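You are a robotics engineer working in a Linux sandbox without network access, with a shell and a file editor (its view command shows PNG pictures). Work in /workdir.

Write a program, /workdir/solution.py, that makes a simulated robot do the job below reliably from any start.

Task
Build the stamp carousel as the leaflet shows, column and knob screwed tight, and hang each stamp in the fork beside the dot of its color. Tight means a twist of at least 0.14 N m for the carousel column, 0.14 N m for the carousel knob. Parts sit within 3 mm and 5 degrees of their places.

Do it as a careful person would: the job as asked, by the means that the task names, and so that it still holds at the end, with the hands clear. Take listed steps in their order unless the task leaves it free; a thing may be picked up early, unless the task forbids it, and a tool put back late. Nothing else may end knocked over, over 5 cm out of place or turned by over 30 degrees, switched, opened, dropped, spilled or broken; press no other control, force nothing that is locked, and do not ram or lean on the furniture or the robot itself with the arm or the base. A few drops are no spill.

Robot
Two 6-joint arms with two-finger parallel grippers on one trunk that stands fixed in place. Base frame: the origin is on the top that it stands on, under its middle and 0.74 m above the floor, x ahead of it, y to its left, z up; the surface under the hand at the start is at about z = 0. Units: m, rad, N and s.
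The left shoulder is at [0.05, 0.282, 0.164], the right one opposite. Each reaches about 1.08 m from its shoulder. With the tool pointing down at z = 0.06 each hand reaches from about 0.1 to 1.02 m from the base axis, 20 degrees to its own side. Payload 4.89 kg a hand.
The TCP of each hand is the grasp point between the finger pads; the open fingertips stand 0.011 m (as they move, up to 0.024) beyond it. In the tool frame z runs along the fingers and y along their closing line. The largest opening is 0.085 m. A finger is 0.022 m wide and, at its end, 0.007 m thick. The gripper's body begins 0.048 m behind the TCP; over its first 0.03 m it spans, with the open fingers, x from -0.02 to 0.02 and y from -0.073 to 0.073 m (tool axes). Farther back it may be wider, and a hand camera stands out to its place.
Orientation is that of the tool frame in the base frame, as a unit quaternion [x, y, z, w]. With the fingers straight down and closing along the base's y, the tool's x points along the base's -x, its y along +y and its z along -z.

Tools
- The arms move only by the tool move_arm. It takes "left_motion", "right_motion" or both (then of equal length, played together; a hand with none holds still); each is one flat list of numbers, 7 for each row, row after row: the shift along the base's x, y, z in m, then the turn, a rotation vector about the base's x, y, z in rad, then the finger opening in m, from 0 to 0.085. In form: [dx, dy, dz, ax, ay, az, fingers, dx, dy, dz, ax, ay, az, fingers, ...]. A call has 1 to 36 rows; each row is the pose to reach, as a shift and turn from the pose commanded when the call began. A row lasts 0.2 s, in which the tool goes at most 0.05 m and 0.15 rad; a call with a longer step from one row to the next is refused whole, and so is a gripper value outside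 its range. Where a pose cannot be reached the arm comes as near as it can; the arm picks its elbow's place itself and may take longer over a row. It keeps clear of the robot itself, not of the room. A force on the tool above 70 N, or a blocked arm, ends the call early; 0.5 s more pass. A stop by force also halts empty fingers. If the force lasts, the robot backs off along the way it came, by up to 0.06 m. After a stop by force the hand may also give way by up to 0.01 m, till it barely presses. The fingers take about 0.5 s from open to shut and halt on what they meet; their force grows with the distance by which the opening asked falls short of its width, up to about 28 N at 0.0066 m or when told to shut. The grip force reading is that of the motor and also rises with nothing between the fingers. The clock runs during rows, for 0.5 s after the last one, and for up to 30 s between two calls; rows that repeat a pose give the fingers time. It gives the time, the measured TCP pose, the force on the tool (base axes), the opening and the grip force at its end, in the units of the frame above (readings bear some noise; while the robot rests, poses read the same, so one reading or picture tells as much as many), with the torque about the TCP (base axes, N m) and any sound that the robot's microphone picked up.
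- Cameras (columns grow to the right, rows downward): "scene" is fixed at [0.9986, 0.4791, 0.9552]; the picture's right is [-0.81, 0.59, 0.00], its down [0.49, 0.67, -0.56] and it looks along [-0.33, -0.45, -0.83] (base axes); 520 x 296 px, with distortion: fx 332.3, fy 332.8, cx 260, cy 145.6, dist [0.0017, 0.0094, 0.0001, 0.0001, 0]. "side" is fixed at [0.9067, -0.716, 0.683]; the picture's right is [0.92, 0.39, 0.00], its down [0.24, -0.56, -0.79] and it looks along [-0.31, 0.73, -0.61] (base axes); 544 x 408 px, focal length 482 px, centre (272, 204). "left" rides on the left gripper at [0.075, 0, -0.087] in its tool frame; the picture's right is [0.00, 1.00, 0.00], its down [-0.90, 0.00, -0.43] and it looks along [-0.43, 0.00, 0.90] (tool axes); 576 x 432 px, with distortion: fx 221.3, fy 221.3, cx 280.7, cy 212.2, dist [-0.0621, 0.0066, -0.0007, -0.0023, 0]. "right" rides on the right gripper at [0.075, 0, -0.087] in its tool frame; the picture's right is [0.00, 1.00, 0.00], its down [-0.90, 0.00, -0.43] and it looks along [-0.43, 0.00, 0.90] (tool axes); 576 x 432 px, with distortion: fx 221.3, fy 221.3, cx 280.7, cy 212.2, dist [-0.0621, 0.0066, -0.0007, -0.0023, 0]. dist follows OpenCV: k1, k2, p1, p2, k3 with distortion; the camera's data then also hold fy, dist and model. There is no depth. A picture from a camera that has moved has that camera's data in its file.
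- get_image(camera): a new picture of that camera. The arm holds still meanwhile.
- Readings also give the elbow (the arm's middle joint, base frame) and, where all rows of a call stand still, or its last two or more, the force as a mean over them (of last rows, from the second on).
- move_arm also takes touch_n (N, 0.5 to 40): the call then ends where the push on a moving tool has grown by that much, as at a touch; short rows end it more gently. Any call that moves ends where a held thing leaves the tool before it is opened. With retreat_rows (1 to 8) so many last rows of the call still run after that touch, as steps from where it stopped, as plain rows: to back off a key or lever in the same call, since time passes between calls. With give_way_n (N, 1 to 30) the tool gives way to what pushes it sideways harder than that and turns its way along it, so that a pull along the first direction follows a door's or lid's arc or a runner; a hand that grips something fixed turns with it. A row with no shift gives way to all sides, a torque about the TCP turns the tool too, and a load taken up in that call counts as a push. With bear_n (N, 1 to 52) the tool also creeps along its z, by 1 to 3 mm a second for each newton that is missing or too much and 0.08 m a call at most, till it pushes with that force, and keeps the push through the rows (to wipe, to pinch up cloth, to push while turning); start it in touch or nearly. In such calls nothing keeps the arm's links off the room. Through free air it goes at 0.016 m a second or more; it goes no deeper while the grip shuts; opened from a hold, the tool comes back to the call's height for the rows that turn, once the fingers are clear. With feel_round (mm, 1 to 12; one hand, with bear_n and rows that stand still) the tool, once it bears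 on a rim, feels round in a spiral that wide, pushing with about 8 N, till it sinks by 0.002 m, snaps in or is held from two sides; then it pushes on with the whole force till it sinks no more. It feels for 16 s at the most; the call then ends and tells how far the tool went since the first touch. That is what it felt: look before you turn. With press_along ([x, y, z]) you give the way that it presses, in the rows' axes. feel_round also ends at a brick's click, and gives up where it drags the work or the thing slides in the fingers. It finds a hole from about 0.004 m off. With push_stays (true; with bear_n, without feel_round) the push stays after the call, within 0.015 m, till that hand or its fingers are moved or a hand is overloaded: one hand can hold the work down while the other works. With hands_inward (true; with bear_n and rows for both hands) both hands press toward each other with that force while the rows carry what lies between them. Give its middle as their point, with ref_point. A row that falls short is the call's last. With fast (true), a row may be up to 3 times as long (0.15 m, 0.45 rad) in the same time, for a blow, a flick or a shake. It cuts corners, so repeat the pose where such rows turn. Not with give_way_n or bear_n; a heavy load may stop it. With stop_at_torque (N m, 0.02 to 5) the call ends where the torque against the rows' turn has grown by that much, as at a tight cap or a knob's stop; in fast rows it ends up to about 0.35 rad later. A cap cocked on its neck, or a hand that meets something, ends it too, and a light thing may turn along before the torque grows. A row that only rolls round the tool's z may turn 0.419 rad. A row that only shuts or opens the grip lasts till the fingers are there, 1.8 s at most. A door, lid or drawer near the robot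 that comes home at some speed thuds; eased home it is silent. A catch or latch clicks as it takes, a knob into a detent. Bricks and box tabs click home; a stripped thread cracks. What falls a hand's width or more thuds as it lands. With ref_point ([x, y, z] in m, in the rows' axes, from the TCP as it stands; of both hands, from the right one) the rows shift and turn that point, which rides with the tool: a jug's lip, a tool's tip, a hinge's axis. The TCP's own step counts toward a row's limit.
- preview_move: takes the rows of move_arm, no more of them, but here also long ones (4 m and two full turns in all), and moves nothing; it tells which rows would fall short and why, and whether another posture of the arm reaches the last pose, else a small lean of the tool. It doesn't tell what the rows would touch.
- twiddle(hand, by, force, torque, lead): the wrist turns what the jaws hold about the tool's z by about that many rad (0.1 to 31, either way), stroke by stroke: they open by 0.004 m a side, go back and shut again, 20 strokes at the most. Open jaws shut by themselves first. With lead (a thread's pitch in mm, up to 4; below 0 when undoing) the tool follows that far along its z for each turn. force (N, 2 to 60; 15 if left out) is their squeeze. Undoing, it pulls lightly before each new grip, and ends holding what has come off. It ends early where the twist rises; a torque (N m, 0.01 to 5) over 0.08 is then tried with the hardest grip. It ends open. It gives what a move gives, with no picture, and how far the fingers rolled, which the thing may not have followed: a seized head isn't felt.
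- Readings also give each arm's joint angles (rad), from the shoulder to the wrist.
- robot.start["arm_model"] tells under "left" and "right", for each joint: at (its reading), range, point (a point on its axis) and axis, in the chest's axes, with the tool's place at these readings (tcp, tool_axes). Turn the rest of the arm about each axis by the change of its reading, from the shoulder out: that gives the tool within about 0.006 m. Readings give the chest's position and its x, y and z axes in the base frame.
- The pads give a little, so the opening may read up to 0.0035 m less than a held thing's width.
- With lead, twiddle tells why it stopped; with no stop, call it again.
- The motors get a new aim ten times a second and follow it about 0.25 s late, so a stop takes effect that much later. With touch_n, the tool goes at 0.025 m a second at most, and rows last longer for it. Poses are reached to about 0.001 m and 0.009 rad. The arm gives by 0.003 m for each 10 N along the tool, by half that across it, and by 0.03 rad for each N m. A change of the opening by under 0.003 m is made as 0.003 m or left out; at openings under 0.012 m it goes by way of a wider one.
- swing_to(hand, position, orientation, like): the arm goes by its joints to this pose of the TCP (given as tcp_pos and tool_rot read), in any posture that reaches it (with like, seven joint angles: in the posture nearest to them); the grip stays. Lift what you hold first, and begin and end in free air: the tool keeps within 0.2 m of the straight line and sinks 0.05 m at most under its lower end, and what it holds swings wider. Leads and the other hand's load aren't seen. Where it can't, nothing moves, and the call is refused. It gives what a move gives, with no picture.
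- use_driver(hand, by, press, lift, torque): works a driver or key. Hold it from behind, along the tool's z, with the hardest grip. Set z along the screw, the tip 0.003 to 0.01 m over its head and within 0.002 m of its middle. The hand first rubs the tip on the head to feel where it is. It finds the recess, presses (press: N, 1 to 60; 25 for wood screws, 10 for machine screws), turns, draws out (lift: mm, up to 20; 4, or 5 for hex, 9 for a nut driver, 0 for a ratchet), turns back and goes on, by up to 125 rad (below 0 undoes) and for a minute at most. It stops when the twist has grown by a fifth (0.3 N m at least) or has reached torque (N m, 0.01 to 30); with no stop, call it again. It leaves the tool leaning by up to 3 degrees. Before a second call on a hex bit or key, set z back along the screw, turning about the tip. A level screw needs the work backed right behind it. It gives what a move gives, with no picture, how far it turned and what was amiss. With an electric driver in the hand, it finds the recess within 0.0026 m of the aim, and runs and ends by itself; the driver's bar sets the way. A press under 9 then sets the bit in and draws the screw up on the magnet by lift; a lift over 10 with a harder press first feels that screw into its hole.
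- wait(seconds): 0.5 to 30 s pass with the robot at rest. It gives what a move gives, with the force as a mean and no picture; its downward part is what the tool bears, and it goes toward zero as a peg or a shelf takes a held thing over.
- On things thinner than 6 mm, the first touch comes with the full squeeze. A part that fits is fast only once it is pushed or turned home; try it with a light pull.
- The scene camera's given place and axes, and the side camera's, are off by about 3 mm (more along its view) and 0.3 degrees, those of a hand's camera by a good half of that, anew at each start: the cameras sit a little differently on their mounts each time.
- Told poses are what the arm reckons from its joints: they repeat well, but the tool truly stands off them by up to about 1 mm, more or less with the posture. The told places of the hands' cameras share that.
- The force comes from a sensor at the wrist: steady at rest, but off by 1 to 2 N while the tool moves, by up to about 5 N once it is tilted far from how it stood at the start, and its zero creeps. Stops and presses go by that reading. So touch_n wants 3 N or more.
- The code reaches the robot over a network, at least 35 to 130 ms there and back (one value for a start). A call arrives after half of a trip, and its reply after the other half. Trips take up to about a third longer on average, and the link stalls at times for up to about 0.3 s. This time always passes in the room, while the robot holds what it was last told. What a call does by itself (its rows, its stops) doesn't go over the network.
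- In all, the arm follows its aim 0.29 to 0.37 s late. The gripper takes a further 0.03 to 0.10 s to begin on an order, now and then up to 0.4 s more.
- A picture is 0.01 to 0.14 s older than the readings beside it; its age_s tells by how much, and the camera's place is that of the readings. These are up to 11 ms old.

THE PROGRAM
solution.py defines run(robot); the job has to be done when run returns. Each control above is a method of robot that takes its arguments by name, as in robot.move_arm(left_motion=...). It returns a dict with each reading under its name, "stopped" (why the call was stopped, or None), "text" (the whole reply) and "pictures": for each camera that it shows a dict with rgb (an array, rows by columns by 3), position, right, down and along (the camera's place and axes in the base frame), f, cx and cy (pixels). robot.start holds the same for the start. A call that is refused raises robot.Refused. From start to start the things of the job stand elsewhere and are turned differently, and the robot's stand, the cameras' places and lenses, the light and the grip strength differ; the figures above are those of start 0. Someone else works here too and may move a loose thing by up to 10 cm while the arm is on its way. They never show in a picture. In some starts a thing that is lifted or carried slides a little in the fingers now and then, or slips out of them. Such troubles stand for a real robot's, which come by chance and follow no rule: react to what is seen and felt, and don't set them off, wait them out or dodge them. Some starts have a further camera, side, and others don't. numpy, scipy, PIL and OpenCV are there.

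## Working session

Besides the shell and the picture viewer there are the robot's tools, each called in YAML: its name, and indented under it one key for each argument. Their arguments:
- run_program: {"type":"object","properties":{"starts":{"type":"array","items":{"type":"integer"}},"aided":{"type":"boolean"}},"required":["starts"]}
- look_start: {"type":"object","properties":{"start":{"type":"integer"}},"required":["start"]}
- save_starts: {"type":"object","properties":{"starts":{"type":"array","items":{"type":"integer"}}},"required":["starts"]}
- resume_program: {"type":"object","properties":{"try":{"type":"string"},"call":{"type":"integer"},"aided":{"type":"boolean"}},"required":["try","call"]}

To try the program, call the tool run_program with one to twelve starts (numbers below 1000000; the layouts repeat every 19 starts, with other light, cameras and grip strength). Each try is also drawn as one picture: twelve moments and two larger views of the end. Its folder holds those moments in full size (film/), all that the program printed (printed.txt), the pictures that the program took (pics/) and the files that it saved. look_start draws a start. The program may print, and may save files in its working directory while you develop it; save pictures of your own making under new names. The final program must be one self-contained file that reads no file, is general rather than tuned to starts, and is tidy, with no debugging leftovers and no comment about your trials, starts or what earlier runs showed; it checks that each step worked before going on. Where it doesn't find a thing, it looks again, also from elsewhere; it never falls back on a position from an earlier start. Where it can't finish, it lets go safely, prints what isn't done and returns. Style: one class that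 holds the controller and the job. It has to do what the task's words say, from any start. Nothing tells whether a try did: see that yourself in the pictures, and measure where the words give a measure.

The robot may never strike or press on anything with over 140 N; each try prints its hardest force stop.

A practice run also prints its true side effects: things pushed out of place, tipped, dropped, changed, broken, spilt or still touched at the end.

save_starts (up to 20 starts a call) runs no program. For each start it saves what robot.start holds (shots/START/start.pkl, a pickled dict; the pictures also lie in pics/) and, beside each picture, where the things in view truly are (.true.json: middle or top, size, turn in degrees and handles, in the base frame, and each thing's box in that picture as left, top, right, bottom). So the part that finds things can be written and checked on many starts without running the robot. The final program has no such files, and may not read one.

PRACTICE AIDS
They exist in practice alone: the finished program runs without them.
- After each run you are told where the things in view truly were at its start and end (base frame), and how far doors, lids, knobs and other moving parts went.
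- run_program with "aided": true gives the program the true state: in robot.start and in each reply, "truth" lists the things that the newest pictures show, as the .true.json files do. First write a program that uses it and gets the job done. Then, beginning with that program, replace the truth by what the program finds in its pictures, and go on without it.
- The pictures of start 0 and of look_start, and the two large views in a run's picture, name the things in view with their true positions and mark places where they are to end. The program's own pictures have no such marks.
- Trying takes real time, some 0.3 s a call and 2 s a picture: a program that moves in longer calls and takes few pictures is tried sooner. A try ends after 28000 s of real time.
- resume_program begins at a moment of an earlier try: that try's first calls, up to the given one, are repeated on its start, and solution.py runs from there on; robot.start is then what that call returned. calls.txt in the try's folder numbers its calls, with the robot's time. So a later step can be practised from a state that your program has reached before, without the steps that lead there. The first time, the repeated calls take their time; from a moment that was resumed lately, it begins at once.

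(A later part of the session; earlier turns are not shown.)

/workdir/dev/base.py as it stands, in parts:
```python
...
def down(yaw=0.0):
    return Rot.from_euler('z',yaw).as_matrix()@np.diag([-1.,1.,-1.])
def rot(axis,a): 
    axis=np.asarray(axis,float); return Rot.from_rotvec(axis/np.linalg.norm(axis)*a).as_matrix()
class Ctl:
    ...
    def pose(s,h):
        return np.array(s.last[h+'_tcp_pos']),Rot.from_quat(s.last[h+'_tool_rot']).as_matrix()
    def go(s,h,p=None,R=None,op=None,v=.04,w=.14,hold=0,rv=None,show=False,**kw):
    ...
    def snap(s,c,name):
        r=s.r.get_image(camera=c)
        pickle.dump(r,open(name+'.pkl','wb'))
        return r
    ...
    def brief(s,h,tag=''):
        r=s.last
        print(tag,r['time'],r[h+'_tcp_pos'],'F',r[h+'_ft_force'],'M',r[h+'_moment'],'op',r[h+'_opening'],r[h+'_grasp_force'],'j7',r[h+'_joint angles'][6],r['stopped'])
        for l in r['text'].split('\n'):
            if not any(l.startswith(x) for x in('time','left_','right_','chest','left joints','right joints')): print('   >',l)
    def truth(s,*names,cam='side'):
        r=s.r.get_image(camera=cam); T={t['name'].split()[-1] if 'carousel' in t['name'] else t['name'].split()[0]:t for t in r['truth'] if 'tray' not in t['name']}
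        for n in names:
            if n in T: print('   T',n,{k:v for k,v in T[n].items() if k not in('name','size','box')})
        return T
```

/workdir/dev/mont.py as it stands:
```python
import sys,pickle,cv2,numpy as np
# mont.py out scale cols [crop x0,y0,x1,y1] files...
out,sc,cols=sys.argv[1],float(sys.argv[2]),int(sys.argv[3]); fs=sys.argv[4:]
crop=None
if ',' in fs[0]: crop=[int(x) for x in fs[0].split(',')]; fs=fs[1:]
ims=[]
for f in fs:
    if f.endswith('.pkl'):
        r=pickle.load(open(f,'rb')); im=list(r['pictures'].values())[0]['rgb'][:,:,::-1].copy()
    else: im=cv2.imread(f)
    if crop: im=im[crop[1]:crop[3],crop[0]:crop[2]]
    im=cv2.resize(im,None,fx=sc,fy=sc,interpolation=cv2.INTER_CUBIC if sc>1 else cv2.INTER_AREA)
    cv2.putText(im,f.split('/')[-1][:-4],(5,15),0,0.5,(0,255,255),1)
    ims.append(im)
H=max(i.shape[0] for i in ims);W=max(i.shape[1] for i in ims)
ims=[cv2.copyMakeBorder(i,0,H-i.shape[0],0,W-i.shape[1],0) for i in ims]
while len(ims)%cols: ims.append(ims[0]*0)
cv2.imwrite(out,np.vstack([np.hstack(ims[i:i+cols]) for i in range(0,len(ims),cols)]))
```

resume_program:
  try: "006_start4"
  call: 24
  aided: true

```text
start 4: the program ran to its end; ended at 292 s after 99 calls; force stops 0; side effects: none; picture: runs/010_start4/film.png
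truly, at the start (base frame, m): carousel foot middle [0.546, 0.061, 0.016], turned 80.0 degrees; carousel wheel middle [0.493, -0.175, 0.012], turned 112.0 degrees; paid stamp middle [0.568, 0.289, 0.038], turned 133.0 degrees; copy stamp middle [0.631, -0.241, 0.038], turned 80.0 degrees; draft stamp middle [0.518, 0.46, 0.034], turned 157.0 degrees; posted stamp middle [0.626, -0.096, 0.038], turned 107.0 degrees; entered stamp middle [0.565, 0.225, 0.038], turned 84.0 degrees; overdue stamp middle [0.645, 0.225, 0.038], turned 100.0 degrees; filed stamp middle [0.586, 0.366, 0.038], turned 126.0 degrees; void stamp middle [0.641, 0.315, 0.038], turned -97.0 degrees; carousel column middle [0.475, 0.3, 0.052], turned 90.0 degrees; carousel knob middle [0.455, 0.363, 0.014], turned -22.0 degrees; stamp tray middle [0.55, 0.3, 0.007], turned 90.0 degrees; wheel tray middle [0.528, -0.174, 0.006], turned 92.0 degrees; carousel leaflet middle [0.211, 0.007, 0.133], turned 74.0 degrees
truly, at the end (base frame, m): carousel foot middle [0.543, 0.062, 0.016], turned 76.0 degrees; carousel wheel middle [0.493, -0.175, 0.012], turned 112.0 degrees; paid stamp middle [0.568, 0.289, 0.038], turned 133.0 degrees; copy stamp middle [0.631, -0.241, 0.038], turned 80.0 degrees; draft stamp middle [0.518, 0.46, 0.034], turned 157.0 degrees; posted stamp middle [0.626, -0.096, 0.038], turned 107.0 degrees; entered stamp middle [0.565, 0.225, 0.038], turned 84.0 degrees; overdue stamp middle [0.645, 0.225, 0.038], turned 100.0 degrees; filed stamp middle [0.586, 0.366, 0.038], turned 126.0 degrees; void stamp middle [0.641, 0.315, 0.038], turned -97.0 degrees; carousel column middle [0.543, 0.062, 0.069], turned 94.0 degrees; carousel knob middle [0.455, 0.363, 0.014], turned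 -22.0 degrees; wheel tray middle [0.528, -0.174, 0.006], turned 92.0 degrees; stamp tray middle [0.55, 0.3, 0.007], turned 90.0 degrees; carousel leaflet middle [0.211, 0.007, 0.133], turned 74.0 degrees
   T foot {'centre': [0.543, 0.062, 0.016], 'yaw': 76.0, 'tilt': 0, 'foot_top_z': [0.0, 0.031]}
[ 0.112 -0.102 -0.007 -0.633 -0.683  0.267]
shut [ 0.097 -0.04   0.    -0.85  -0.183  0.85 ]
0.02 [0.03, -0.01, 0.12] [ 0.078  0.007  0.08   2.567  1.617 -0.617]
   T column {'centre': [0.543, 0.062, 0.069], 'yaw': 94.0, 'tilt': 0, 'foot_top_z': [0.02, 0.117]}
   T foot {'centre': [0.543, 0.062, 0.016], 'yaw': 76.0, 'tilt': 0, 'foot_top_z': [0.0, 0.031]}
open [ 0.03  -0.015 -0.007 -0.133 -0.133 -0.517]
shut [ 0.033 -0.047 -0.008 -0.3   -0.35  -0.15 ]
0.05 [0.13, -0.05, 0.11] [ 0.088 -0.028  0.058  0.067 -0.583  0.183]
   T column {'centre': [0.543, 0.062, 0.069], 'yaw': 94.0, 'tilt': 0, 'foot_top_z': [0.02, 0.117]}
   T foot {'centre': [0.543, 0.062, 0.016], 'yaw': 76.0, 'tilt': 0, 'foot_top_z': [0.0, 0.031]}
open [ 0.09  -0.03  -0.005 -0.25  -0.617 -0.   ]
shut [ 0.077 -0.02  -0.01  -0.517 -0.333  0.45 ]
0.14 [0.05, -0.09, 0.13] [ 0.025 -0.122  0.078 -0.933 -0.483 -0.15 ]
   T column {'centre': [0.543, 0.062, 0.069], 'yaw': 94.0, 'tilt': 0, 'foot_top_z': [0.02, 0.117]}
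   T foot {'centre': [0.543, 0.062, 0.016], 'yaw': 76.0, 'tilt': 0, 'foot_top_z': [0.0, 0.031]}
open [ 0.038 -0.118 -0.012 -0.817 -0.25  -0.417]
shut [ 0.045 -0.09  -0.005 -1.017 -0.083 -0.317]
time: 278.3
left_tcp_pos: [0.5425, 0.0622, 0.0787]
left_tool_rot: [0.986, -0.166, -0.002, -0.005]
left_ft_force: [-0.1, 3.0, 0.1]
left_moment: [0.11, 0.07, 0.1]
left_opening: 0.016
left_grasp_force: 23.6
left_joint angles: [0.417, 0.414, 0.0, 1.789, 2.197, 1.58, -3.06]
left_elbow: [0.2141, 0.344, 0.5529]
left hand out of reach, approached as far as the arm can: row 1 (row 1: joint 6 at its end (1 is at the shoulder); short by 0.001 m and 0.175 rad)
right_tcp_pos: [0.5495, -0.4, 0.3003]
right_tool_rot: [0.0, 1.0, 0.001, 0.0]
right_ft_force: [0.4, 0.4, 0.3]
right_moment: [-0.07, 0.07, 0.0]
right_opening: 0.085
right_grasp_force: 0.0
right_joint angles: [-0.237, -0.042, 0.0, 1.731, 1.689, 1.569, -0.237]
right_elbow: [0.044, -0.409, 0.5892]
left joints allow a turn about the tool's z of: [0.0, -6.109]
chest position: [-0.0002, -0.0001, 0.164]
chest axes: [[1.0, 0.0, 0.0], [0.0, 1.0, 0.0], [0.0, 0.0, 1.0]]
0.4 [0.11, 0.07, 0.1] [ 0.112  0.067  0.062 -0.067  2.933  0.233]
   T column {'centre': [0.543, 0.062, 0.069], 'yaw': 94.0, 'tilt': 0, 'foot_top_z': [0.02, 0.117]}
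   T foot {'centre': [0.543, 0.062, 0.016], 'yaw': 76.0, 'tilt': 0, 'foot_top_z': [0.0, 0.031]}
open [-0.003 -0.035 -0.002 -0.333  0.1    0.017]
```

```bash
cd /workdir; head -14 runs/010_start4/printed.txt | cut -c1-200
```

```text
tw 179.3 [0.5426, 0.062, 0.0792] F [-0.5, -0.3, -0.3] M [0.04, -0.08, -0.01] op 0.0254 0.2 j7 -1.326 None
   > fingers rolled: 3.002
   > strokes: 3
   T column {'centre': [0.543, 0.062, 0.069], 'yaw': 94.0, 'tilt': 0, 'foot_top_z': [0.02, 0.117]}
   T foot {'centre': [0.543, 0.062, 0.016], 'yaw': 76.0, 'tilt': 0, 'foot_top_z': [0.0, 0.031]}
tw 193.3 [0.5425, 0.0622, 0.0792] F [-0.7, -0.6, 0.3] M [0.1, -0.1, 0.0] op 0.0254 0.0 j7 -1.634 it turns too hard, or the strokes slip, at about 0.17 N m
   > fingers rolled: 0.314
   > strokes: 2
   > stopped: it turns too hard, or the strokes slip, at about 0.17 N m
   T column {'centre': [0.543, 0.062, 0.069], 'yaw': 94.0, 'tilt': 0, 'foot_top_z': [0.02, 0.117]}
   T foot {'centre': [0.543, 0.062, 0.016], 'yaw': 76.0, 'tilt': 0, 'foot_top_z': [0.0, 0.031]}
[ 0.112 -0.102 -0.007 -0.633 -0.683  0.267]
shut [ 0.097 -0.04   0.    -0.85  -0.183  0.85 ]
0.02 [0.03, -0.01, 0.12] [ 0.078  0.007  0.08   2.567  1.617 -0.617]
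```

```bash
cd /workdir; cat dev/base.py > solution.py; cat >> solution.py <<'E'
def run(robot):
    robot.start=robot.wait(seconds=.5)
    c=Ctl(robot); h='left'
    def yaw(): 
        R=c.pose(h)[1]; return np.degrees(np.arctan2(-R[1,0],-R[0,0]))
    def trial(tag,t,grip,op,ref=None,ang=.25):
        kw={}
        if grip: c.go(h,op=0,hold=1)
        if ref is not None:
            p,_=c.pose(h); kw['ref_point']=[float(ref[0]-p[0]),float(ref[1]-p[1]),0.]
        y0=yaw(); c.go(h,rv=[0,0,-ang],w=.025,stop_at_torque=t,**kw); y1=yaw(); st=c.last['stopped']; m=c.last['left_moment'][2]
        T=c.truth(cam='left') if grip else {}
        print(tag,t,'turned',round(y0-y1,1),'Mz',m,st and st[:110],[(T[k]['yaw']) for k in('column','foot') if k in T])
        c.go(h,op=op,hold=1)
        if ref is not None:
            p,_=c.pose(h); kw['ref_point']=[float(ref[0]-p[0]),float(ref[1]-p[1]),0.]
        c.go(h,rv=[0,0,np.radians(y0-y1)],**kw)
    c.op[h]=.028
    for t in (.02,.03,.05): trial('air',t,0,.028)
    for t in (.1,.13,.15,.17,.19,.21): trial('shaft',t,1,.028)
    p,_=c.pose(h); c.go(h,p+[0,0,.1],op=.05); c.go(h,R=down(np.radians(-30)))
    psi=np.radians(-30); b=np.radians(32)
    R=rot([0,0,1],psi)@rot([0,1,0],-b)@down()
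    A=np.array([.5435,.062,0]); tcp=A+[0,0,.0225]-R@np.array([.011,0,.0235])
    c.go(h,tcp-R[:,2]*.07+[0,0,.03],R); c.go(h,tcp-R[:,2]*.05,R)
    c.go(h,tcp,R,touch_n=5); c.op[h]=.04
    for t in (.03,.05,.08,.12): trial('air',t,0,.04,A)
    for t in (.12,.15,.18,.21,.24,.27,.30,.35): trial('collar',t,1,.04,A)
E
```

```text
(no output)
```

resume_program:
  try: "006_start4"
  call: 24
  aided: true

```text
start 4: the program ran to its end; ended at 287 s after 97 calls; force stops 0; side effects: none; picture: runs/011_start4/film.png
truly, at the start (base frame, m): carousel foot middle [0.546, 0.061, 0.016], turned 80.0 degrees; carousel wheel middle [0.493, -0.175, 0.012], turned 112.0 degrees; paid stamp middle [0.568, 0.289, 0.038], turned 133.0 degrees; copy stamp middle [0.631, -0.241, 0.038], turned 80.0 degrees; draft stamp middle [0.518, 0.46, 0.034], turned 157.0 degrees; posted stamp middle [0.626, -0.096, 0.038], turned 107.0 degrees; entered stamp middle [0.565, 0.225, 0.038], turned 84.0 degrees; overdue stamp middle [0.645, 0.225, 0.038], turned 100.0 degrees; filed stamp middle [0.586, 0.366, 0.038], turned 126.0 degrees; void stamp middle [0.641, 0.315, 0.038], turned -97.0 degrees; carousel column middle [0.475, 0.3, 0.052], turned 90.0 degrees; carousel knob middle [0.455, 0.363, 0.014], turned -22.0 degrees; stamp tray middle [0.55, 0.3, 0.007], turned 90.0 degrees; wheel tray middle [0.528, -0.174, 0.006], turned 92.0 degrees; carousel leaflet middle [0.211, 0.007, 0.133], turned 74.0 degrees
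truly, at the end (base frame, m): carousel foot middle [0.542, 0.063, 0.016], turned 65.0 degrees; carousel wheel middle [0.493, -0.175, 0.012], turned 112.0 degrees; paid stamp middle [0.568, 0.289, 0.038], turned 133.0 degrees; copy stamp middle [0.631, -0.241, 0.038], turned 80.0 degrees; draft stamp middle [0.518, 0.46, 0.034], turned 157.0 degrees; posted stamp middle [0.626, -0.096, 0.038], turned 107.0 degrees; entered stamp middle [0.565, 0.225, 0.038], turned 84.0 degrees; overdue stamp middle [0.645, 0.225, 0.038], turned 100.0 degrees; filed stamp middle [0.586, 0.366, 0.038], turned 126.0 degrees; void stamp middle [0.641, 0.315, 0.038], turned -97.0 degrees; carousel column middle [0.542, 0.063, 0.068], turned 76.0 degrees; carousel knob middle [0.455, 0.363, 0.014], turned -22.0 degrees; stamp tray middle [0.55, 0.3, 0.007], turned 90.0 degrees; wheel tray middle [0.528, -0.174, 0.006], turned 92.0 degrees; carousel leaflet middle [0.211, 0.007, 0.133], turned 74.0 degrees
air 0.02 turned 14.6 Mz -0.01 None []
air 0.03 turned 14.3 Mz -0.01 None []
air 0.05 turned 14.3 Mz -0.01 None []
shaft 0.1 turned 0.5 Mz -0.13 stopped in row 3 (left hand): the torque grew by the amount asked; the commanded pose is now the measured one [94.0, 77.0]
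shaft 0.13 turned 0.5 Mz -0.14 stopped in row 2 (left hand): the torque grew by the amount asked; the commanded pose is now the measured one [94.0, 77.0]
shaft 0.15 turned 12.2 Mz -0.13 stopped in row 10 (left hand): the torque grew by the amount asked; the commanded pose is now the measured one [94.0, 77.0]
shaft 0.17 turned 14.0 Mz 0.15 None [94.0, 77.0]
shaft 0.19 turned 14.0 Mz 0.16 None [94.0, 77.0]
shaft 0.21 turned 13.9 Mz 0.15 None [94.0, 77.0]
air 0.03 turned 14.5 Mz 0.08 None []
air 0.05 turned 2.5 Mz 0.11 stopped in row 4 (left hand): the torque grew by the amount asked; the commanded pose is now the measured one []
air 0.08 turned 14.4 Mz 0.03 None []
air 0.12 turned 14.1 Mz 0.02 None []
collar 0.12 turned 0.8 Mz 0.05 stopped in row 3 (left hand): the torque grew by the amount asked; the commanded pose is now the measured one [93.0, 77.0]
collar 0.15 turned 0.3 Mz 0.08 stopped in row 2 (left hand): the torque grew by the amount asked; the commanded pose is now the measured one [92.0, 77.0]
collar 0.18 turned 5.9 Mz 0.12 stopped in row 6 (left hand): the torque grew by the amount asked; the commanded pose is now the measured one [86.0, 76.0]
collar 0.21 turned 0.4 Mz 0.05 stopped in row 3 (left hand): the torque grew by the amount asked; the commanded pose is now the measured one [86.0, 75.0]
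collar 0.24 turned 0.5 Mz -0.02 stopped in row 3 (left hand): the torque grew by the amount asked; the commanded pose is now the measured one [85.0, 75.0]
collar 0.27 turned 1.0 Mz -0.03 stopped in row 3 (left hand): the torque grew by the amount asked; the commanded pose is now the measured one [84.0, 74.0]
collar 0.3 turned 2.0 Mz -0.04 stopped in row 3 (left hand): the torque grew by the amount asked; the commanded pose is now the measured one [84.0, 73.0]
collar 0.35 turned 13.6 Mz 0.42 None [76.0, 65.0]
```

```bash
cd /workdir; R=$(ls -d runs/* | tail -1); cat $R/printed.txt | cut -c1-190
```

```text
air 0.02 turned 14.6 Mz -0.01 None []
air 0.03 turned 14.3 Mz -0.01 None []
air 0.05 turned 14.3 Mz -0.01 None []
shaft 0.1 turned 0.5 Mz -0.13 stopped in row 3 (left hand): the torque grew by the amount asked; the commanded pose is now the measured one [94.0, 77.0]
shaft 0.13 turned 0.5 Mz -0.14 stopped in row 2 (left hand): the torque grew by the amount asked; the commanded pose is now the measured one [94.0, 77.0]
shaft 0.15 turned 12.2 Mz -0.13 stopped in row 10 (left hand): the torque grew by the amount asked; the commanded pose is now the measured one [94.0, 77.0]
shaft 0.17 turned 14.0 Mz 0.15 None [94.0, 77.0]
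shaft 0.19 turned 14.0 Mz 0.16 None [94.0, 77.0]
shaft 0.21 turned 13.9 Mz 0.15 None [94.0, 77.0]
air 0.03 turned 14.5 Mz 0.08 None []
air 0.05 turned 2.5 Mz 0.11 stopped in row 4 (left hand): the torque grew by the amount asked; the commanded pose is now the measured one []
air 0.08 turned 14.4 Mz 0.03 None []
air 0.12 turned 14.1 Mz 0.02 None []
collar 0.12 turned 0.8 Mz 0.05 stopped in row 3 (left hand): the torque grew by the amount asked; the commanded pose is now the measured one [93.0, 77.0]
collar 0.15 turned 0.3 Mz 0.08 stopped in row 2 (left hand): the torque grew by the amount asked; the commanded pose is now the measured one [92.0, 77.0]
collar 0.18 turned 5.9 Mz 0.12 stopped in row 6 (left hand): the torque grew by the amount asked; the commanded pose is now the measured one [86.0, 76.0]
collar 0.21 turned 0.4 Mz 0.05 stopped in row 3 (left hand): the torque grew by the amount asked; the commanded pose is now the measured one [86.0, 75.0]
collar 0.24 turned 0.5 Mz -0.02 stopped in row 3 (left hand): the torque grew by the amount asked; the commanded pose is now the measured one [85.0, 75.0]
collar 0.27 turned 1.0 Mz -0.03 stopped in row 3 (left hand): the torque grew by the amount asked; the commanded pose is now the measured one [84.0, 74.0]
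collar 0.3 turned 2.0 Mz -0.04 stopped in row 3 (left hand): the torque grew by the amount asked; the commanded pose is now the measured one [84.0, 73.0]
collar 0.35 turned 13.6 Mz 0.42 None [76.0, 65.0]
```

```bash
cd /workdir
tail -1 runs/011_start4/calls.txt; cat dev/base.py > solution.py; cat >> solution.py <<'E'
def run(robot):
    robot.start=robot.wait(seconds=.5)
    c=Ctl(robot); h='left'
    p,R=c.pose(h); c.go(h,p-R[:,2]*.05+[0,0,.03]); c.go(h,[.45,.3,.25],down())
    A=np.array([.5425,.063,0])
    h='right'
    c.go(h,[.493,-.175,.15],down(),op=.045)
    c.go(h,[.493,-.175,.0335]); c.go(h,op=0,hold=2); c.brief(h,'grip')
    z0=c.pose(h)[0][2]
    c.go(h,[.493,-.175,.18]); c.go(h,A+[0,0,.18]); c.go(h,A+[0.001,-.001,z0+.118])
    c.go(h,A+[0.001,-.001,z0+.08],touch_n=4); c.brief(h,'touch'); T=c.truth('wheel','column')
    if c.pose(h)[0][2]>z0+.105:
        c.go(h,hold=2,bear_n=8,feel_round=4); c.brief(h,'feel'); c.truth('column','wheel')
    c.go(h,op=.045,hold=2); c.truth('column','wheel'); p,_=c.pose(h); c.go(h,p+[0,0,.06]); c.snap(h,'d0'); c.truth('column','wheel')
    c.go(h,[.5,-.3,.25])
    T=c.truth(); A=np.array(T['foot']['centre'])*[1,1,0]
    h='left'
    c.go(h,[.455,.363,.12],down(),op=.05); c.go(h,[.455,.363,.030]); c.go(h,op=0,hold=2); c.brief(h,'grip knob'); c.snap(h,'d1')
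    c.go(h,[.455,.363,.18]); c.go(h,A+[0,0,.18]); c.snap(h,'d2'); c.go(h,A+[0,0,.148]); c.snap(h,'d3')
    c.go(h,A+[0,0,.125],touch_n=4); c.brief(h,'touch'); T=c.truth('knob','column','wheel')
    if c.pose(h)[0][2]>.026+.115:
        c.go(h,hold=2,bear_n=8,feel_round=4); c.brief(h,'feel'); c.truth('column','knob')
    for i in range(3):
        c.last=robot.twiddle(hand=h,by=31,force=20,torque=.2,lead=1.25); c.brief(h,'tw'); c.truth('knob','column','wheel','foot')
        if c.last['stopped']: break
    c.op[h]=.045; p,_=c.pose(h); c.go(h,p+[0,0,.06]); c.snap(h,'d4'); c.snap('side','d5')
E
```

```text
121 287.2 s move_arm
```

resume_program:
  try: "011_start4"
  call: 121
  aided: true

```text
start 4: the program ran to its end; ended at 482 s after 40 calls; force stops 0; side effects: none; picture: runs/012_start4/film.png
truly, at the start (base frame, m): carousel foot middle [0.546, 0.061, 0.016], turned 80.0 degrees; carousel wheel middle [0.493, -0.175, 0.012], turned 112.0 degrees; paid stamp middle [0.568, 0.289, 0.038], turned 133.0 degrees; copy stamp middle [0.631, -0.241, 0.038], turned 80.0 degrees; draft stamp middle [0.518, 0.46, 0.034], turned 157.0 degrees; posted stamp middle [0.626, -0.096, 0.038], turned 107.0 degrees; entered stamp middle [0.565, 0.225, 0.038], turned 84.0 degrees; overdue stamp middle [0.645, 0.225, 0.038], turned 100.0 degrees; filed stamp middle [0.586, 0.366, 0.038], turned 126.0 degrees; void stamp middle [0.641, 0.315, 0.038], turned -97.0 degrees; carousel column middle [0.475, 0.3, 0.052], turned 90.0 degrees; carousel knob middle [0.455, 0.363, 0.014], turned -22.0 degrees; stamp tray middle [0.55, 0.3, 0.007], turned 90.0 degrees; wheel tray middle [0.528, -0.174, 0.006], turned 92.0 degrees; carousel leaflet middle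 [0.211, 0.007, 0.133], turned 74.0 degrees
truly, at the end (base frame, m): carousel foot middle [0.542, 0.063, 0.016], turned 65.0 degrees; carousel wheel middle [0.541, 0.064, 0.098], turned 113.0 degrees; paid stamp middle [0.568, 0.289, 0.038], turned 133.0 degrees; copy stamp middle [0.631, -0.241, 0.038], turned 80.0 degrees; draft stamp middle [0.518, 0.46, 0.034], turned 157.0 degrees; posted stamp middle [0.626, -0.096, 0.038], turned 107.0 degrees; entered stamp middle [0.565, 0.225, 0.038], turned 84.0 degrees; overdue stamp middle [0.645, 0.225, 0.038], turned 100.0 degrees; filed stamp middle [0.586, 0.366, 0.038], turned 126.0 degrees; void stamp middle [0.641, 0.315, 0.038], turned -97.0 degrees; carousel column middle [0.542, 0.063, 0.068], turned 76.0 degrees; carousel knob middle [0.542, 0.063, 0.117], turned -19.0 degrees; wheel tray middle [0.528, -0.174, 0.006], turned 92.0 degrees; stamp tray middle [0.55, 0.3, 0.007], turned 90.0 degrees; carousel leaflet middle [0.211, 0.007, 0.133], turned 74.0 degrees
01] op 0.0296 23.8 j7 -0.195 None
touch 326.8 [0.5423, 0.0636, 0.1399] F [-0.5, 0.0, 0.7] M [0.08, -0.03, 0.01] op 0.0296 23.8 j7 0.414 stopped in row 1 (left hand): the force on the tool changed by as much as was asked; the commanded pose now lies on the row's line, as far along as the tool got
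   > stopped in row 1 (left hand): the force on the tool changed by as much as was asked; the commanded pose now lies on the row's line, as far along as the tool got
   T knob {'centre': [0.542, 0.063, 0.124], 'yaw': -22.0, 'tilt': 0, 'foot_top_z': [0.114, 0.134]}
   T column {'centre': [0.542, 0.063, 0.068], 'yaw': 76.0, 'tilt': 0, 'foot_top_z': [0.02, 0.117]}
   T wheel {'centre': [0.542, 0.063, 0.098], 'yaw': 112.0, 'tilt': 0, 'foot_top_z': [0.09, 0.106]}
tw 392.3 [0.5412, 0.0635, 0.1373] F [-0.5, -0.5, -0.3] M [0.06, -0.07, -0.01] op 0.0441 0.0 j7 -2.555 None
   > fingers rolled: 18.675
   > strokes: 7
   T knob {'centre': [0.542, 0.063, 0.121], 'yaw': -12.0, 'tilt': 0, 'foot_top_z': [0.111, 0.131]}
   T column {'centre': [0.542, 0.063, 0.068], 'yaw': 76.0, 'tilt': 0, 'foot_top_z': [0.02, 0.117]}
   T wheel {'centre': [0.542, 0.063, 0.098], 'yaw': 112.0, 'tilt': 0, 'foot_top_z': [0.09, 0.106]}
   T foot {'centre': [0.542, 0.063, 0.016], 'yaw': 65.0, 'tilt': 0, 'foot_top_z': [0.0, 0.031]}
tw 454.7 [0.5415, 0.0637, 0.1343] F [-0.5, -0.2, -0.8] M [0.03, -0.08, -0.01] op 0.0441 0.1 j7 -2.546 None
   > fingers rolled: 15.708
   > strokes: 6
   T knob {'centre': [0.542, 0.063, 0.118], 'yaw': 168.0, 'tilt': 0, 'foot_top_z': [0.108, 0.128]}
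   T column {'centre': [0.542, 0.063, 0.068], 'yaw': 76.0, 'tilt': 0, 'foot_top_z': [0.02, 0.117]}
   T wheel {'centre': [0.541, 0.064, 0.098], 'yaw': 112.0, 'tilt': 0, 'foot_top_z': [0.09, 0.106]}
   T foot {'centre': [0.542, 0.063, 0.016], 'yaw': 65.0, 'tilt': 0, 'foot_top_z': [0.0, 0.031]}
tw 480.1 [0.541, 0.0634, 0.134] F [0.4, -0.3, -0.4] M [0.05, 0.06, -0.01] op 0.0441 0.0 j7 -1.806 the twist at the wrist rose to the torque asked for
   > fingers rolled: 2.374
   > strokes: 3
   > stopped: the twist at the wrist rose to the torque asked for
   T knob {'centre': [0.542, 0.063, 0.117], 'yaw': -19.0, 'tilt': 0, 'foot_top_z': [0.107, 0.127]}
   T column {'centre': [0.542, 0.063, 0.068], 'yaw': 76.0, 'tilt': 0, 'foot_top_z': [0.02, 0.117]}
   T wheel {'centre': [0.541, 0.064, 0.098], 'yaw': 113.0, 'tilt': 0, 'foot_top_z': [0.09, 0.106]}
   T foot {'centre': [0.542, 0.063, 0.016], 'yaw': 65.0, 'tilt': 0, 'foot_top_z': [0.0, 0.031]}
```

```bash
cd /workdir; R=$(ls -d runs/* | tail -1); cat $R/printed.txt | cut -c1-170 | head -24; tail -1 $R/calls.txt;  python3 dev/mont.py pics/a.png 1.5 3 80,60,500,432 $R/d?.pkl
```

```text
grip 296.7 [0.4935, -0.1747, 0.0341] F [-0.5, 0.4, 0.2] M [-0.04, 0.02, 0.01] op 0.0261 24.1 j7 0.241 None
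touch 302.7 [0.5439, 0.0622, 0.1467] F [-0.1, 0.2, -1.5] M [-0.04, -0.02, 0.02] op 0.0261 24.2 j7 0.585 stopped in row 1 (right hand): the force on the tool changed by as
   > stopped in row 1 (right hand): the force on the tool changed by as much as was asked; the commanded pose now lies on the row's line, as far along as the tool got
   T wheel {'centre': [0.544, 0.062, 0.125], 'yaw': 112.0, 'tilt': 0, 'foot_top_z': [0.116, 0.134]}
   T column {'centre': [0.542, 0.063, 0.068], 'yaw': 76.0, 'tilt': 0, 'foot_top_z': [0.02, 0.117]}
feel 309.7 [0.5404, 0.0642, 0.1371] F [-0.1, 0.3, 0.5] M [-0.04, -0.06, 0.02] op 0.0261 23.7 j7 0.595 stopped in row 3 (right hand): it sank and bears again, or is held f
   > the right tool went since the first touch: [-0.0037, 0.0016, -0.01]
   > stopped in row 3 (right hand): it sank and bears again, or is held from two sides; the commanded pose is now the measured one
   T column {'centre': [0.542, 0.063, 0.068], 'yaw': 76.0, 'tilt': 0, 'foot_top_z': [0.02, 0.117]}
   T wheel {'centre': [0.541, 0.063, 0.115], 'yaw': 112.0, 'tilt': 1, 'foot_top_z': [0.105, 0.124]}
   T column {'centre': [0.542, 0.063, 0.068], 'yaw': 76.0, 'tilt': 0, 'foot_top_z': [0.02, 0.117]}
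   T wheel {'centre': [0.542, 0.063, 0.098], 'yaw': 112.0, 'tilt': 0, 'foot_top_z': [0.09, 0.106]}
   T column {'centre': [0.542, 0.063, 0.068], 'yaw': 76.0, 'tilt': 0, 'foot_top_z': [0.02, 0.117]}
   T wheel {'centre': [0.542, 0.063, 0.098], 'yaw': 112.0, 'tilt': 0, 'foot_top_z': [0.09, 0.106]}
grip knob 320.3 [0.455, 0.363, 0.03] F [-0.1, -0.6, -0.3] M [0.08, -0.02, 0.01] op 0.0296 23.8 j7 -0.195 None
touch 326.8 [0.5423, 0.0636, 0.1399] F [-0.5, 0.0, 0.7] M [0.08, -0.03, 0.01] op 0.0296 23.8 j7 0.414 stopped in row 1 (left hand): the force on the tool changed by as mu
   > stopped in row 1 (left hand): the force on the tool changed by as much as was asked; the commanded pose now lies on the row's line, as far along as the tool got
   T knob {'centre': [0.542, 0.063, 0.124], 'yaw': -22.0, 'tilt': 0, 'foot_top_z': [0.114, 0.134]}
   T column {'centre': [0.542, 0.063, 0.068], 'yaw': 76.0, 'tilt': 0, 'foot_top_z': [0.02, 0.117]}
   T wheel {'centre': [0.542, 0.063, 0.098], 'yaw': 112.0, 'tilt': 0, 'foot_top_z': [0.09, 0.106]}
tw 392.3 [0.5412, 0.0635, 0.1373] F [-0.5, -0.5, -0.3] M [0.06, -0.07, -0.01] op 0.0441 0.0 j7 -2.555 None
   > fingers rolled: 18.675
   > strokes: 7
   T knob {'centre': [0.542, 0.063, 0.121], 'yaw': -12.0, 'tilt': 0, 'foot_top_z': [0.111, 0.131]}
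161 481.5 s get_image
```

View /workdir/pics/a.png

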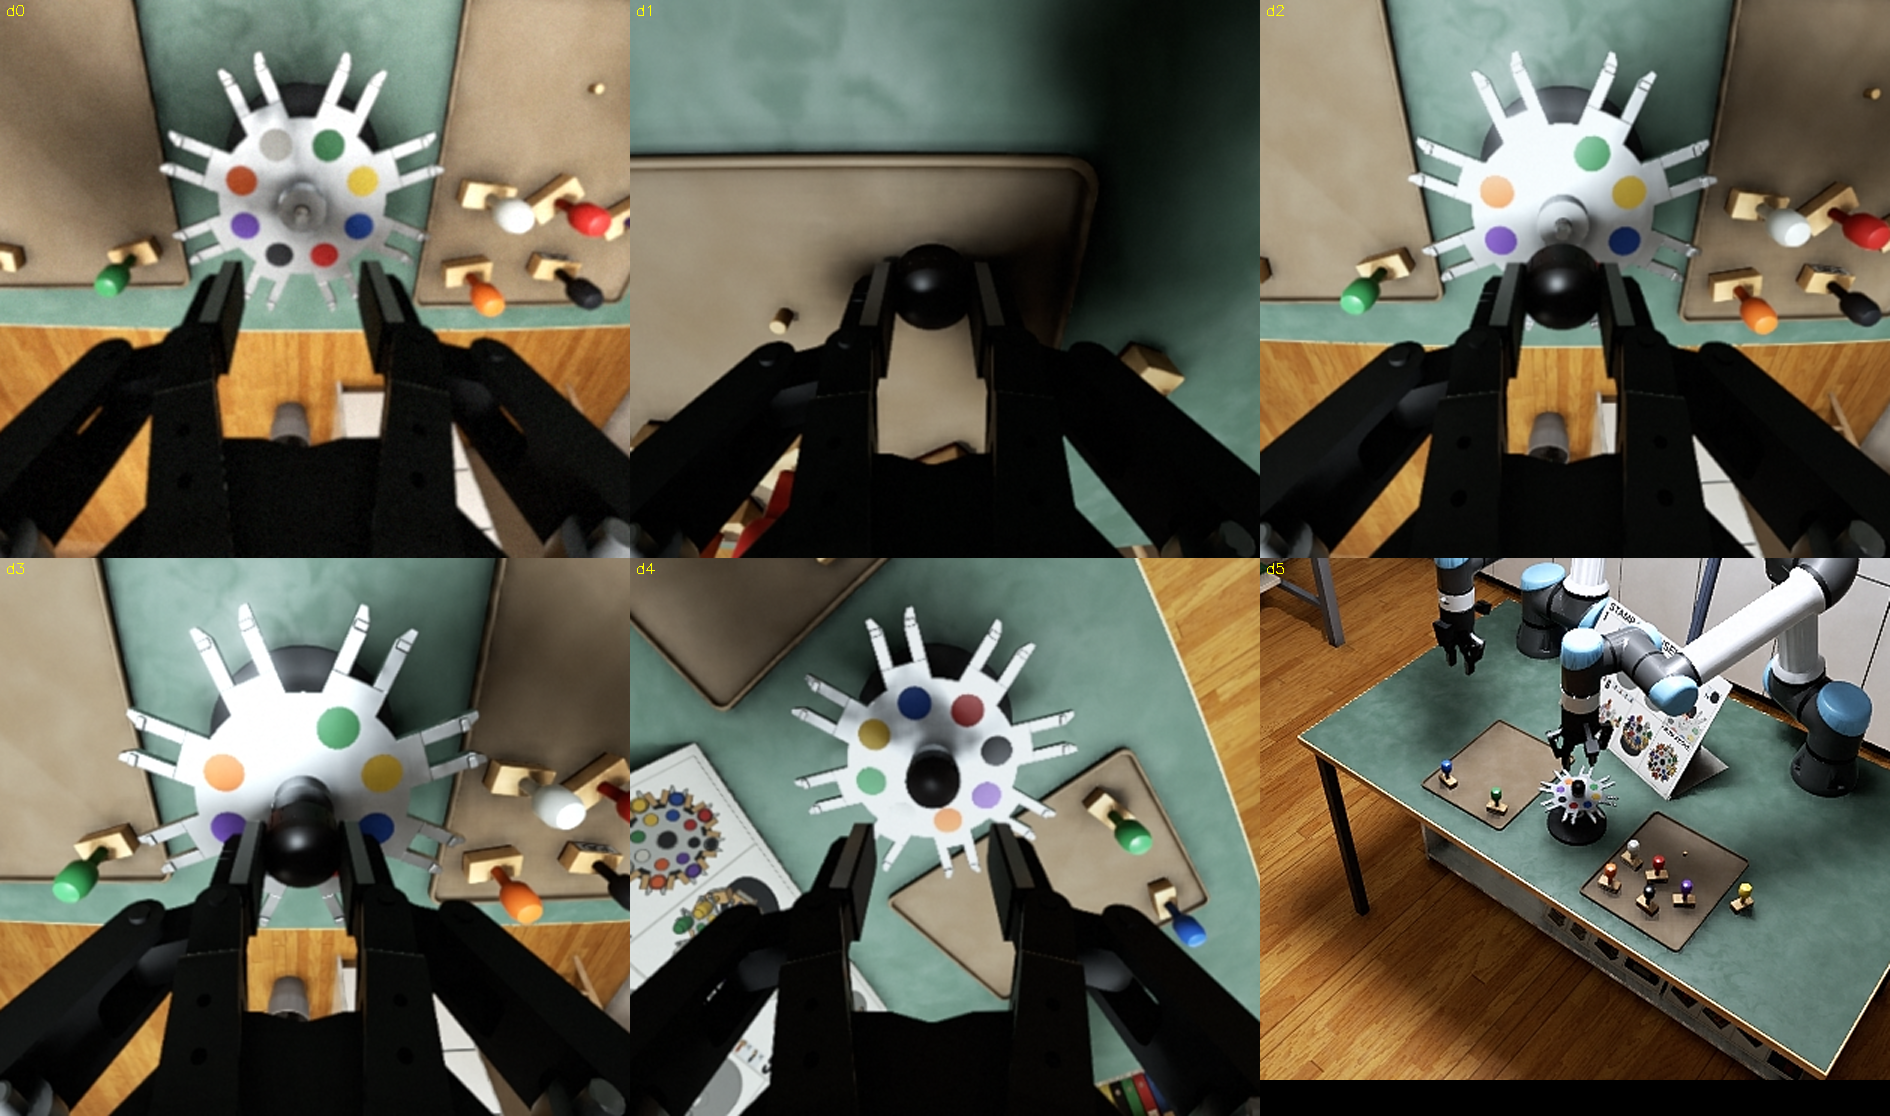

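```bash
cd /workdir
cat dev/base.py > solution.py; cat >> solution.py <<'E'
def run(robot):
    robot.start=robot.wait(seconds=.5)
    c=Ctl(robot); h='left'
    def wrap(a): return (a+np.pi)%(2*np.pi)-np.pi
    def goy(h,p,yaw):
        s=1 if h=='left' else -1
        p0,R=c.pose(h); y0=np.arctan2(-R[1,0],-R[0,0]); j=c.last[h+'_joint angles']
        def th(p): 
            d=p[:2]-[.06,s*.42]; return np.arctan2(d[1],d[0])+s*np.arcsin(.134/np.linalg.norm(d))
        j7=s*wrap(yaw-th(np.array(p))); j7=np.clip(j7,-3.04,3.04)
        turn=s*(j7-j[6])+th(np.array(p))-th(p0)
        c.go(h,p,rv=[0,0,turn])
    order=['draft','posted','entered','overdue','filed','void','paid','copy']
    goy(h,[.5,.3,.22],0)
    for n in ['paid','draft','entered','filed','copy','posted','overdue','void']:
        T=c.truth(); t=T[n]; W=T['wheel']; p=np.array(t['centre']); z0=t['foot_top_z'][0]
        hh='left' if p[1]>0 else 'right'
        if hh!=h: goy(h,[.5,.35 if h=='left' else -.35,.25],0); h=hh
        lab=np.radians(t['yaw']-90); fk=np.radians(W['yaw']+45*order.index(n)); u=np.array([np.cos(fk),np.sin(fk),0]); A=np.array(W['centre'])*[1,1,0]
        c.op[h]=.038
        goy(h,[p[0],p[1],.22],lab); c.go(h,[p[0],p[1],z0+.125]); c.snap(h,'e0'+n); c.go(h,[p[0],p[1],z0+.069]); c.go(h,op=0,hold=1); c.brief(h,'grip')
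        c.go(h,[p[0],p[1],.22]); goy(h,A+u*.105+[0,0,.22],fk); c.go(h,A+u*.105+[0,0,.130]); c.snap(h,'e1'+n)
        c.go(h,A+u*.0665+[0,0,.130],v=.01); c.go(h,A+u*.0665+[0,0,.1215],v=.005); c.brief(h,'in'); c.truth(n,'wheel',cam=h)
        c.go(h,op=.034,hold=2); c.go(h,A+u*.0665+[0,0,.22]); T=c.truth(n,'wheel')
        if n in T: d=np.array(T[n]['centre'])-T['wheel']['centre']; print(n,'r',np.hypot(*d[:2]),'ang',np.degrees(np.arctan2(d[1],d[0])),'yaw-90',T[n]['yaw']-90,'fork',T['wheel']['yaw']+45*order.index(n))
        goy(h,[.5,.25 if h=='left' else -.25,.22],0)
    goy(h,A+[0,0,.22],0); c.snap(h,'f0'); c.snap('side','f1')
E
```

```text
(no output)
```

resume_program:
  try: "012_start4"
  call: 161
  aided: true

```text
start 4: the program ran to its end; ended at 671 s after 143 calls; force stops 0; side effects: none; picture: runs/013_start4/film.png
truly, at the start (base frame, m): carousel foot middle [0.546, 0.061, 0.016], turned 80.0 degrees; carousel wheel middle [0.493, -0.175, 0.012], turned 112.0 degrees; paid stamp middle [0.568, 0.289, 0.038], turned 133.0 degrees; copy stamp middle [0.631, -0.241, 0.038], turned 80.0 degrees; draft stamp middle [0.518, 0.46, 0.034], turned 157.0 degrees; posted stamp middle [0.626, -0.096, 0.038], turned 107.0 degrees; entered stamp middle [0.565, 0.225, 0.038], turned 84.0 degrees; overdue stamp middle [0.645, 0.225, 0.038], turned 100.0 degrees; filed stamp middle [0.586, 0.366, 0.038], turned 126.0 degrees; void stamp middle [0.641, 0.315, 0.038], turned -97.0 degrees; carousel column middle [0.475, 0.3, 0.052], turned 90.0 degrees; carousel knob middle [0.455, 0.363, 0.014], turned -22.0 degrees; stamp tray middle [0.55, 0.3, 0.007], turned 90.0 degrees; wheel tray middle [0.528, -0.174, 0.006], turned 92.0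 degrees; carousel leaflet middle [0.211, 0.007, 0.133], turned 74.0 degrees
truly, at the end (base frame, m): carousel foot middle [0.542, 0.063, 0.016], turned 65.0 degrees; carousel wheel middle [0.542, 0.063, 0.098], turned 113.0 degrees; paid stamp middle [0.604, 0.088, 0.087], turned 113.0 degrees; copy stamp middle [0.567, 0.123, 0.087], turned 158.0 degrees; draft stamp middle [0.517, 0.123, 0.087], turned -150.0 degrees; posted stamp middle [0.482, 0.088, 0.087], turned -113.0 degrees; entered stamp middle [0.482, 0.037, 0.087], turned -67.0 degrees; overdue stamp middle [0.517, 0.002, 0.087], turned -23.0 degrees; filed stamp middle [0.568, 0.003, 0.087], turned 28.0 degrees; void stamp middle [0.605, 0.038, 0.087], turned 68.0 degrees; carousel column middle [0.542, 0.063, 0.068], turned 77.0 degrees; carousel knob middle [0.542, 0.063, 0.117], turned -15.0 degrees; wheel tray middle [0.528, -0.174, 0.006], turned 92.0 degrees; stamp tray middle [0.55, 0.3, 0.007], turned 90.0 degrees; carousel leaflet middle [0.211, 0.007, 0.133], turned 74.0 degrees
0.123, 0.086], 'yaw': 158.0, 'tilt': 0, 'foot_top_z': [0.052, 0.12]}
   T wheel {'centre': [0.542, 0.063, 0.098], 'yaw': 112.0, 'tilt': 1, 'foot_top_z': [0.087, 0.11]}
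   T copy {'centre': [0.567, 0.123, 0.087], 'yaw': 158.0, 'tilt': 0, 'foot_top_z': [0.053, 0.121]}
   T wheel {'centre': [0.542, 0.063, 0.098], 'yaw': 112.0, 'tilt': 0, 'foot_top_z': [0.09, 0.106]}
copy r 0.06499999999999996 ang 67.38013505195964 yaw-90 68.0 fork 427.0
grip 601.2 [0.626, -0.0961, 0.073] F [-0.5, 0.1, -0.1] M [-0.03, -0.08, 0.01] op 0.0242 22.9 j7 0.012 None
in 611.4 [0.4809, 0.0889, 0.1216] F [-0.9, -0.1, 0.2] M [0.0, -0.12, 0.01] op 0.0242 23.6 j7 -2.07 None
   T posted {'centre': [0.482, 0.088, 0.087], 'yaw': -114.0, 'tilt': 0, 'foot_top_z': [0.053, 0.121]}
   T wheel {'centre': [0.542, 0.063, 0.098], 'yaw': 112.0, 'tilt': 0, 'foot_top_z': [0.089, 0.107]}
   T posted {'centre': [0.482, 0.088, 0.087], 'yaw': -114.0, 'tilt': 0, 'foot_top_z': [0.053, 0.121]}
   T wheel {'centre': [0.542, 0.063, 0.098], 'yaw': 112.0, 'tilt': 0, 'foot_top_z': [0.09, 0.106]}
posted r 0.06500000000000004 ang 157.3801350519596 yaw-90 -204.0 fork 157.0
grip 626.4 [0.6454, 0.2253, 0.0737] F [-0.4, 0.5, 0.6] M [-0.04, -0.04, 0.0] op 0.0242 23.8 j7 0.272 None
in 636.2 [0.5159, 0.0013, 0.1222] F [-0.9, 0.6, 1.0] M [-0.07, -0.1, 0.0] op 0.0242 24.0 j7 -1.45 None
   T overdue {'centre': [0.517, 0.002, 0.087], 'yaw': -23.0, 'tilt': 0, 'foot_top_z': [0.053, 0.121]}
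   T wheel {'centre': [0.542, 0.063, 0.098], 'yaw': 112.0, 'tilt': 1, 'foot_top_z': [0.089, 0.108]}
   T overdue {'centre': [0.517, 0.002, 0.087], 'yaw': -23.0, 'tilt': 0, 'foot_top_z': [0.053, 0.121]}
   T wheel {'centre': [0.542, 0.063, 0.098], 'yaw': 113.0, 'tilt': 0, 'foot_top_z': [0.09, 0.106]}
overdue r 0.06592419889539805 ang -112.28558764683278 yaw-90 -113.0 fork 248.0
grip 652.5 [0.6409, 0.3152, 0.0731] F [-0.3, -0.3, 0.2] M [0.02, -0.05, 0.01] op 0.0242 23.9 j7 2.974 None
in 664.0 [0.6036, 0.0385, 0.1222] F [-0.3, 0.0, 0.2] M [-0.04, -0.05, 0.01] op 0.0242 23.5 j7 0.021 None
   T void {'centre': [0.605, 0.038, 0.087], 'yaw': 68.0, 'tilt': 0, 'foot_top_z': [0.053, 0.122]}
   T wheel {'centre': [0.542, 0.063, 0.098], 'yaw': 113.0, 'tilt': 0, 'foot_top_z': [0.09, 0.106]}
   T void {'centre': [0.605, 0.038, 0.087], 'yaw': 68.0, 'tilt': 0, 'foot_top_z': [0.053, 0.121]}
   T wheel {'centre': [0.542, 0.063, 0.098], 'yaw': 113.0, 'tilt': 0, 'foot_top_z': [0.09, 0.106]}
void r 0.06777905281132213 ang -21.644435140714016 yaw-90 -22.0 fork 338.0
```

```bash
cd /workdir; R=$(ls -d runs/* | tail -1); cat $R/printed.txt | cut -c1-150 | head -30; tail -1 $R/calls.txt;  python3 dev/mont.py pics/a.png 1.3 3 60,30,520,380 $R/e0{paid,void}.pkl $R/e1{paid,entered,void}.pkl $R/f0.pkl
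```

```text
grip 495.0 [0.568, 0.289, 0.0728] F [0.7, -0.2, -0.3] M [0.03, 0.12, 0.0] op 0.0242 23.9 j7 0.742 None
in 502.6 [0.6032, 0.0893, 0.1221] F [0.0, 0.0, -0.4] M [-0.01, 0.0, 0.01] op 0.0242 23.4 j7 0.742 None
   T paid {'centre': [0.603, 0.089, 0.088], 'yaw': 114.0, 'tilt': 0, 'foot_top_z': [0.053, 0.122]}
   T wheel {'centre': [0.542, 0.063, 0.098], 'yaw': 113.0, 'tilt': 0, 'foot_top_z': [0.09, 0.106]}
   T paid {'centre': [0.603, 0.089, 0.087], 'yaw': 114.0, 'tilt': 0, 'foot_top_z': [0.053, 0.121]}
   T wheel {'centre': [0.542, 0.063, 0.098], 'yaw': 113.0, 'tilt': 0, 'foot_top_z': [0.09, 0.106]}
paid r 0.06630987860040156 ang 23.08513367280829 yaw-90 24.0 fork 383.0
grip 514.1 [0.5184, 0.4604, 0.0698] F [-0.6, 0.0, 0.1] M [-0.01, -0.08, 0.01] op 0.0242 23.9 j7 0.784 None
in 522.3 [0.5163, 0.1247, 0.1228] F [-2.6, 1.5, 3.7] M [0.14, 0.01, 0.0] op 0.0238 23.6 j7 2.299 None
   T draft {'centre': [0.517, 0.123, 0.086], 'yaw': -151.0, 'tilt': 0, 'foot_top_z': [0.051, 0.12]}
   T wheel {'centre': [0.542, 0.063, 0.099], 'yaw': 113.0, 'tilt': 2, 'foot_top_z': [0.087, 0.11]}
   T draft {'centre': [0.517, 0.123, 0.086], 'yaw': -151.0, 'tilt': 2, 'foot_top_z': [0.051, 0.121]}
   T wheel {'centre': [0.542, 0.063, 0.099], 'yaw': 113.0, 'tilt': 2, 'foot_top_z': [0.087, 0.11]}
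draft r 0.065 ang 112.61986494804046 yaw-90 -241.0 fork 113.0
grip 534.8 [0.5646, 0.225, 0.0731] F [-0.6, -0.4, 0.5] M [0.04, -0.08, -0.01] op 0.0242 23.8 j7 0.014 None
in 545.1 [0.4809, 0.0369, 0.1216] F [-0.2, -0.3, 0.4] M [0.01, -0.01, -0.01] op 0.0242 23.7 j7 -2.241 None
   T entered {'centre': [0.482, 0.036, 0.087], 'yaw': -67.0, 'tilt': 0, 'foot_top_z': [0.052, 0.121]}
   T wheel {'centre': [0.542, 0.063, 0.098], 'yaw': 113.0, 'tilt': 1, 'foot_top_z': [0.089, 0.108]}
   T entered {'centre': [0.482, 0.036, 0.087], 'yaw': -67.0, 'tilt': 0, 'foot_top_z': [0.053, 0.121]}
   T wheel {'centre': [0.542, 0.063, 0.098], 'yaw': 113.0, 'tilt': 0, 'foot_top_z': [0.09, 0.106]}
entered r 0.06579513659838397 ang -155.77225468204585 yaw-90 -157.0 fork 203.0
grip 558.9 [0.5861, 0.3659, 0.0729] F [-0.3, -0.1, -0.1] M [0.01, -0.03, 0.0] op 0.0242 23.8 j7 0.473 None
in 568.0 [0.5686, 0.0025, 0.1222] F [-0.4, 0.4, 0.1] M [-0.06, -0.03, 0.0] op 0.0242 23.4 j7 -0.686 None
   T filed {'centre': [0.569, 0.003, 0.088], 'yaw': 29.0, 'tilt': 0, 'foot_top_z': [0.054, 0.122]}
   T wheel {'centre': [0.542, 0.063, 0.098], 'yaw': 113.0, 'tilt': 0, 'foot_top_z': [0.09, 0.106]}
   T filed {'centre': [0.569, 0.003, 0.087], 'yaw': 29.0, 'tilt': 0, 'foot_top_z': [0.053, 0.121]}
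   T wheel {'centre': [0.542, 0.063, 0.098], 'yaw': 113.0, 'tilt': 0, 'foot_top_z': [0.09, 0.106]}
filed r 0.06579513659838389 ang -65.77225468204591 yaw-90 -61.0 fork 293.0
grip 580.8 [0.6309, -0.2407, 0.0728] F [-0.1, 0.5, -0.1] M [-0.06, -0.02, -0.01] op 0.0242 24.0 j7 0.253 None
in 589.5 [0.5665, 0.1245, 0.1212] F [0.0, 1.0, 0.5] M [-0.1, 0.01, 0.01] op 0.0242 23.8 j7 -0.548 None
304 671.1 s get_image
```

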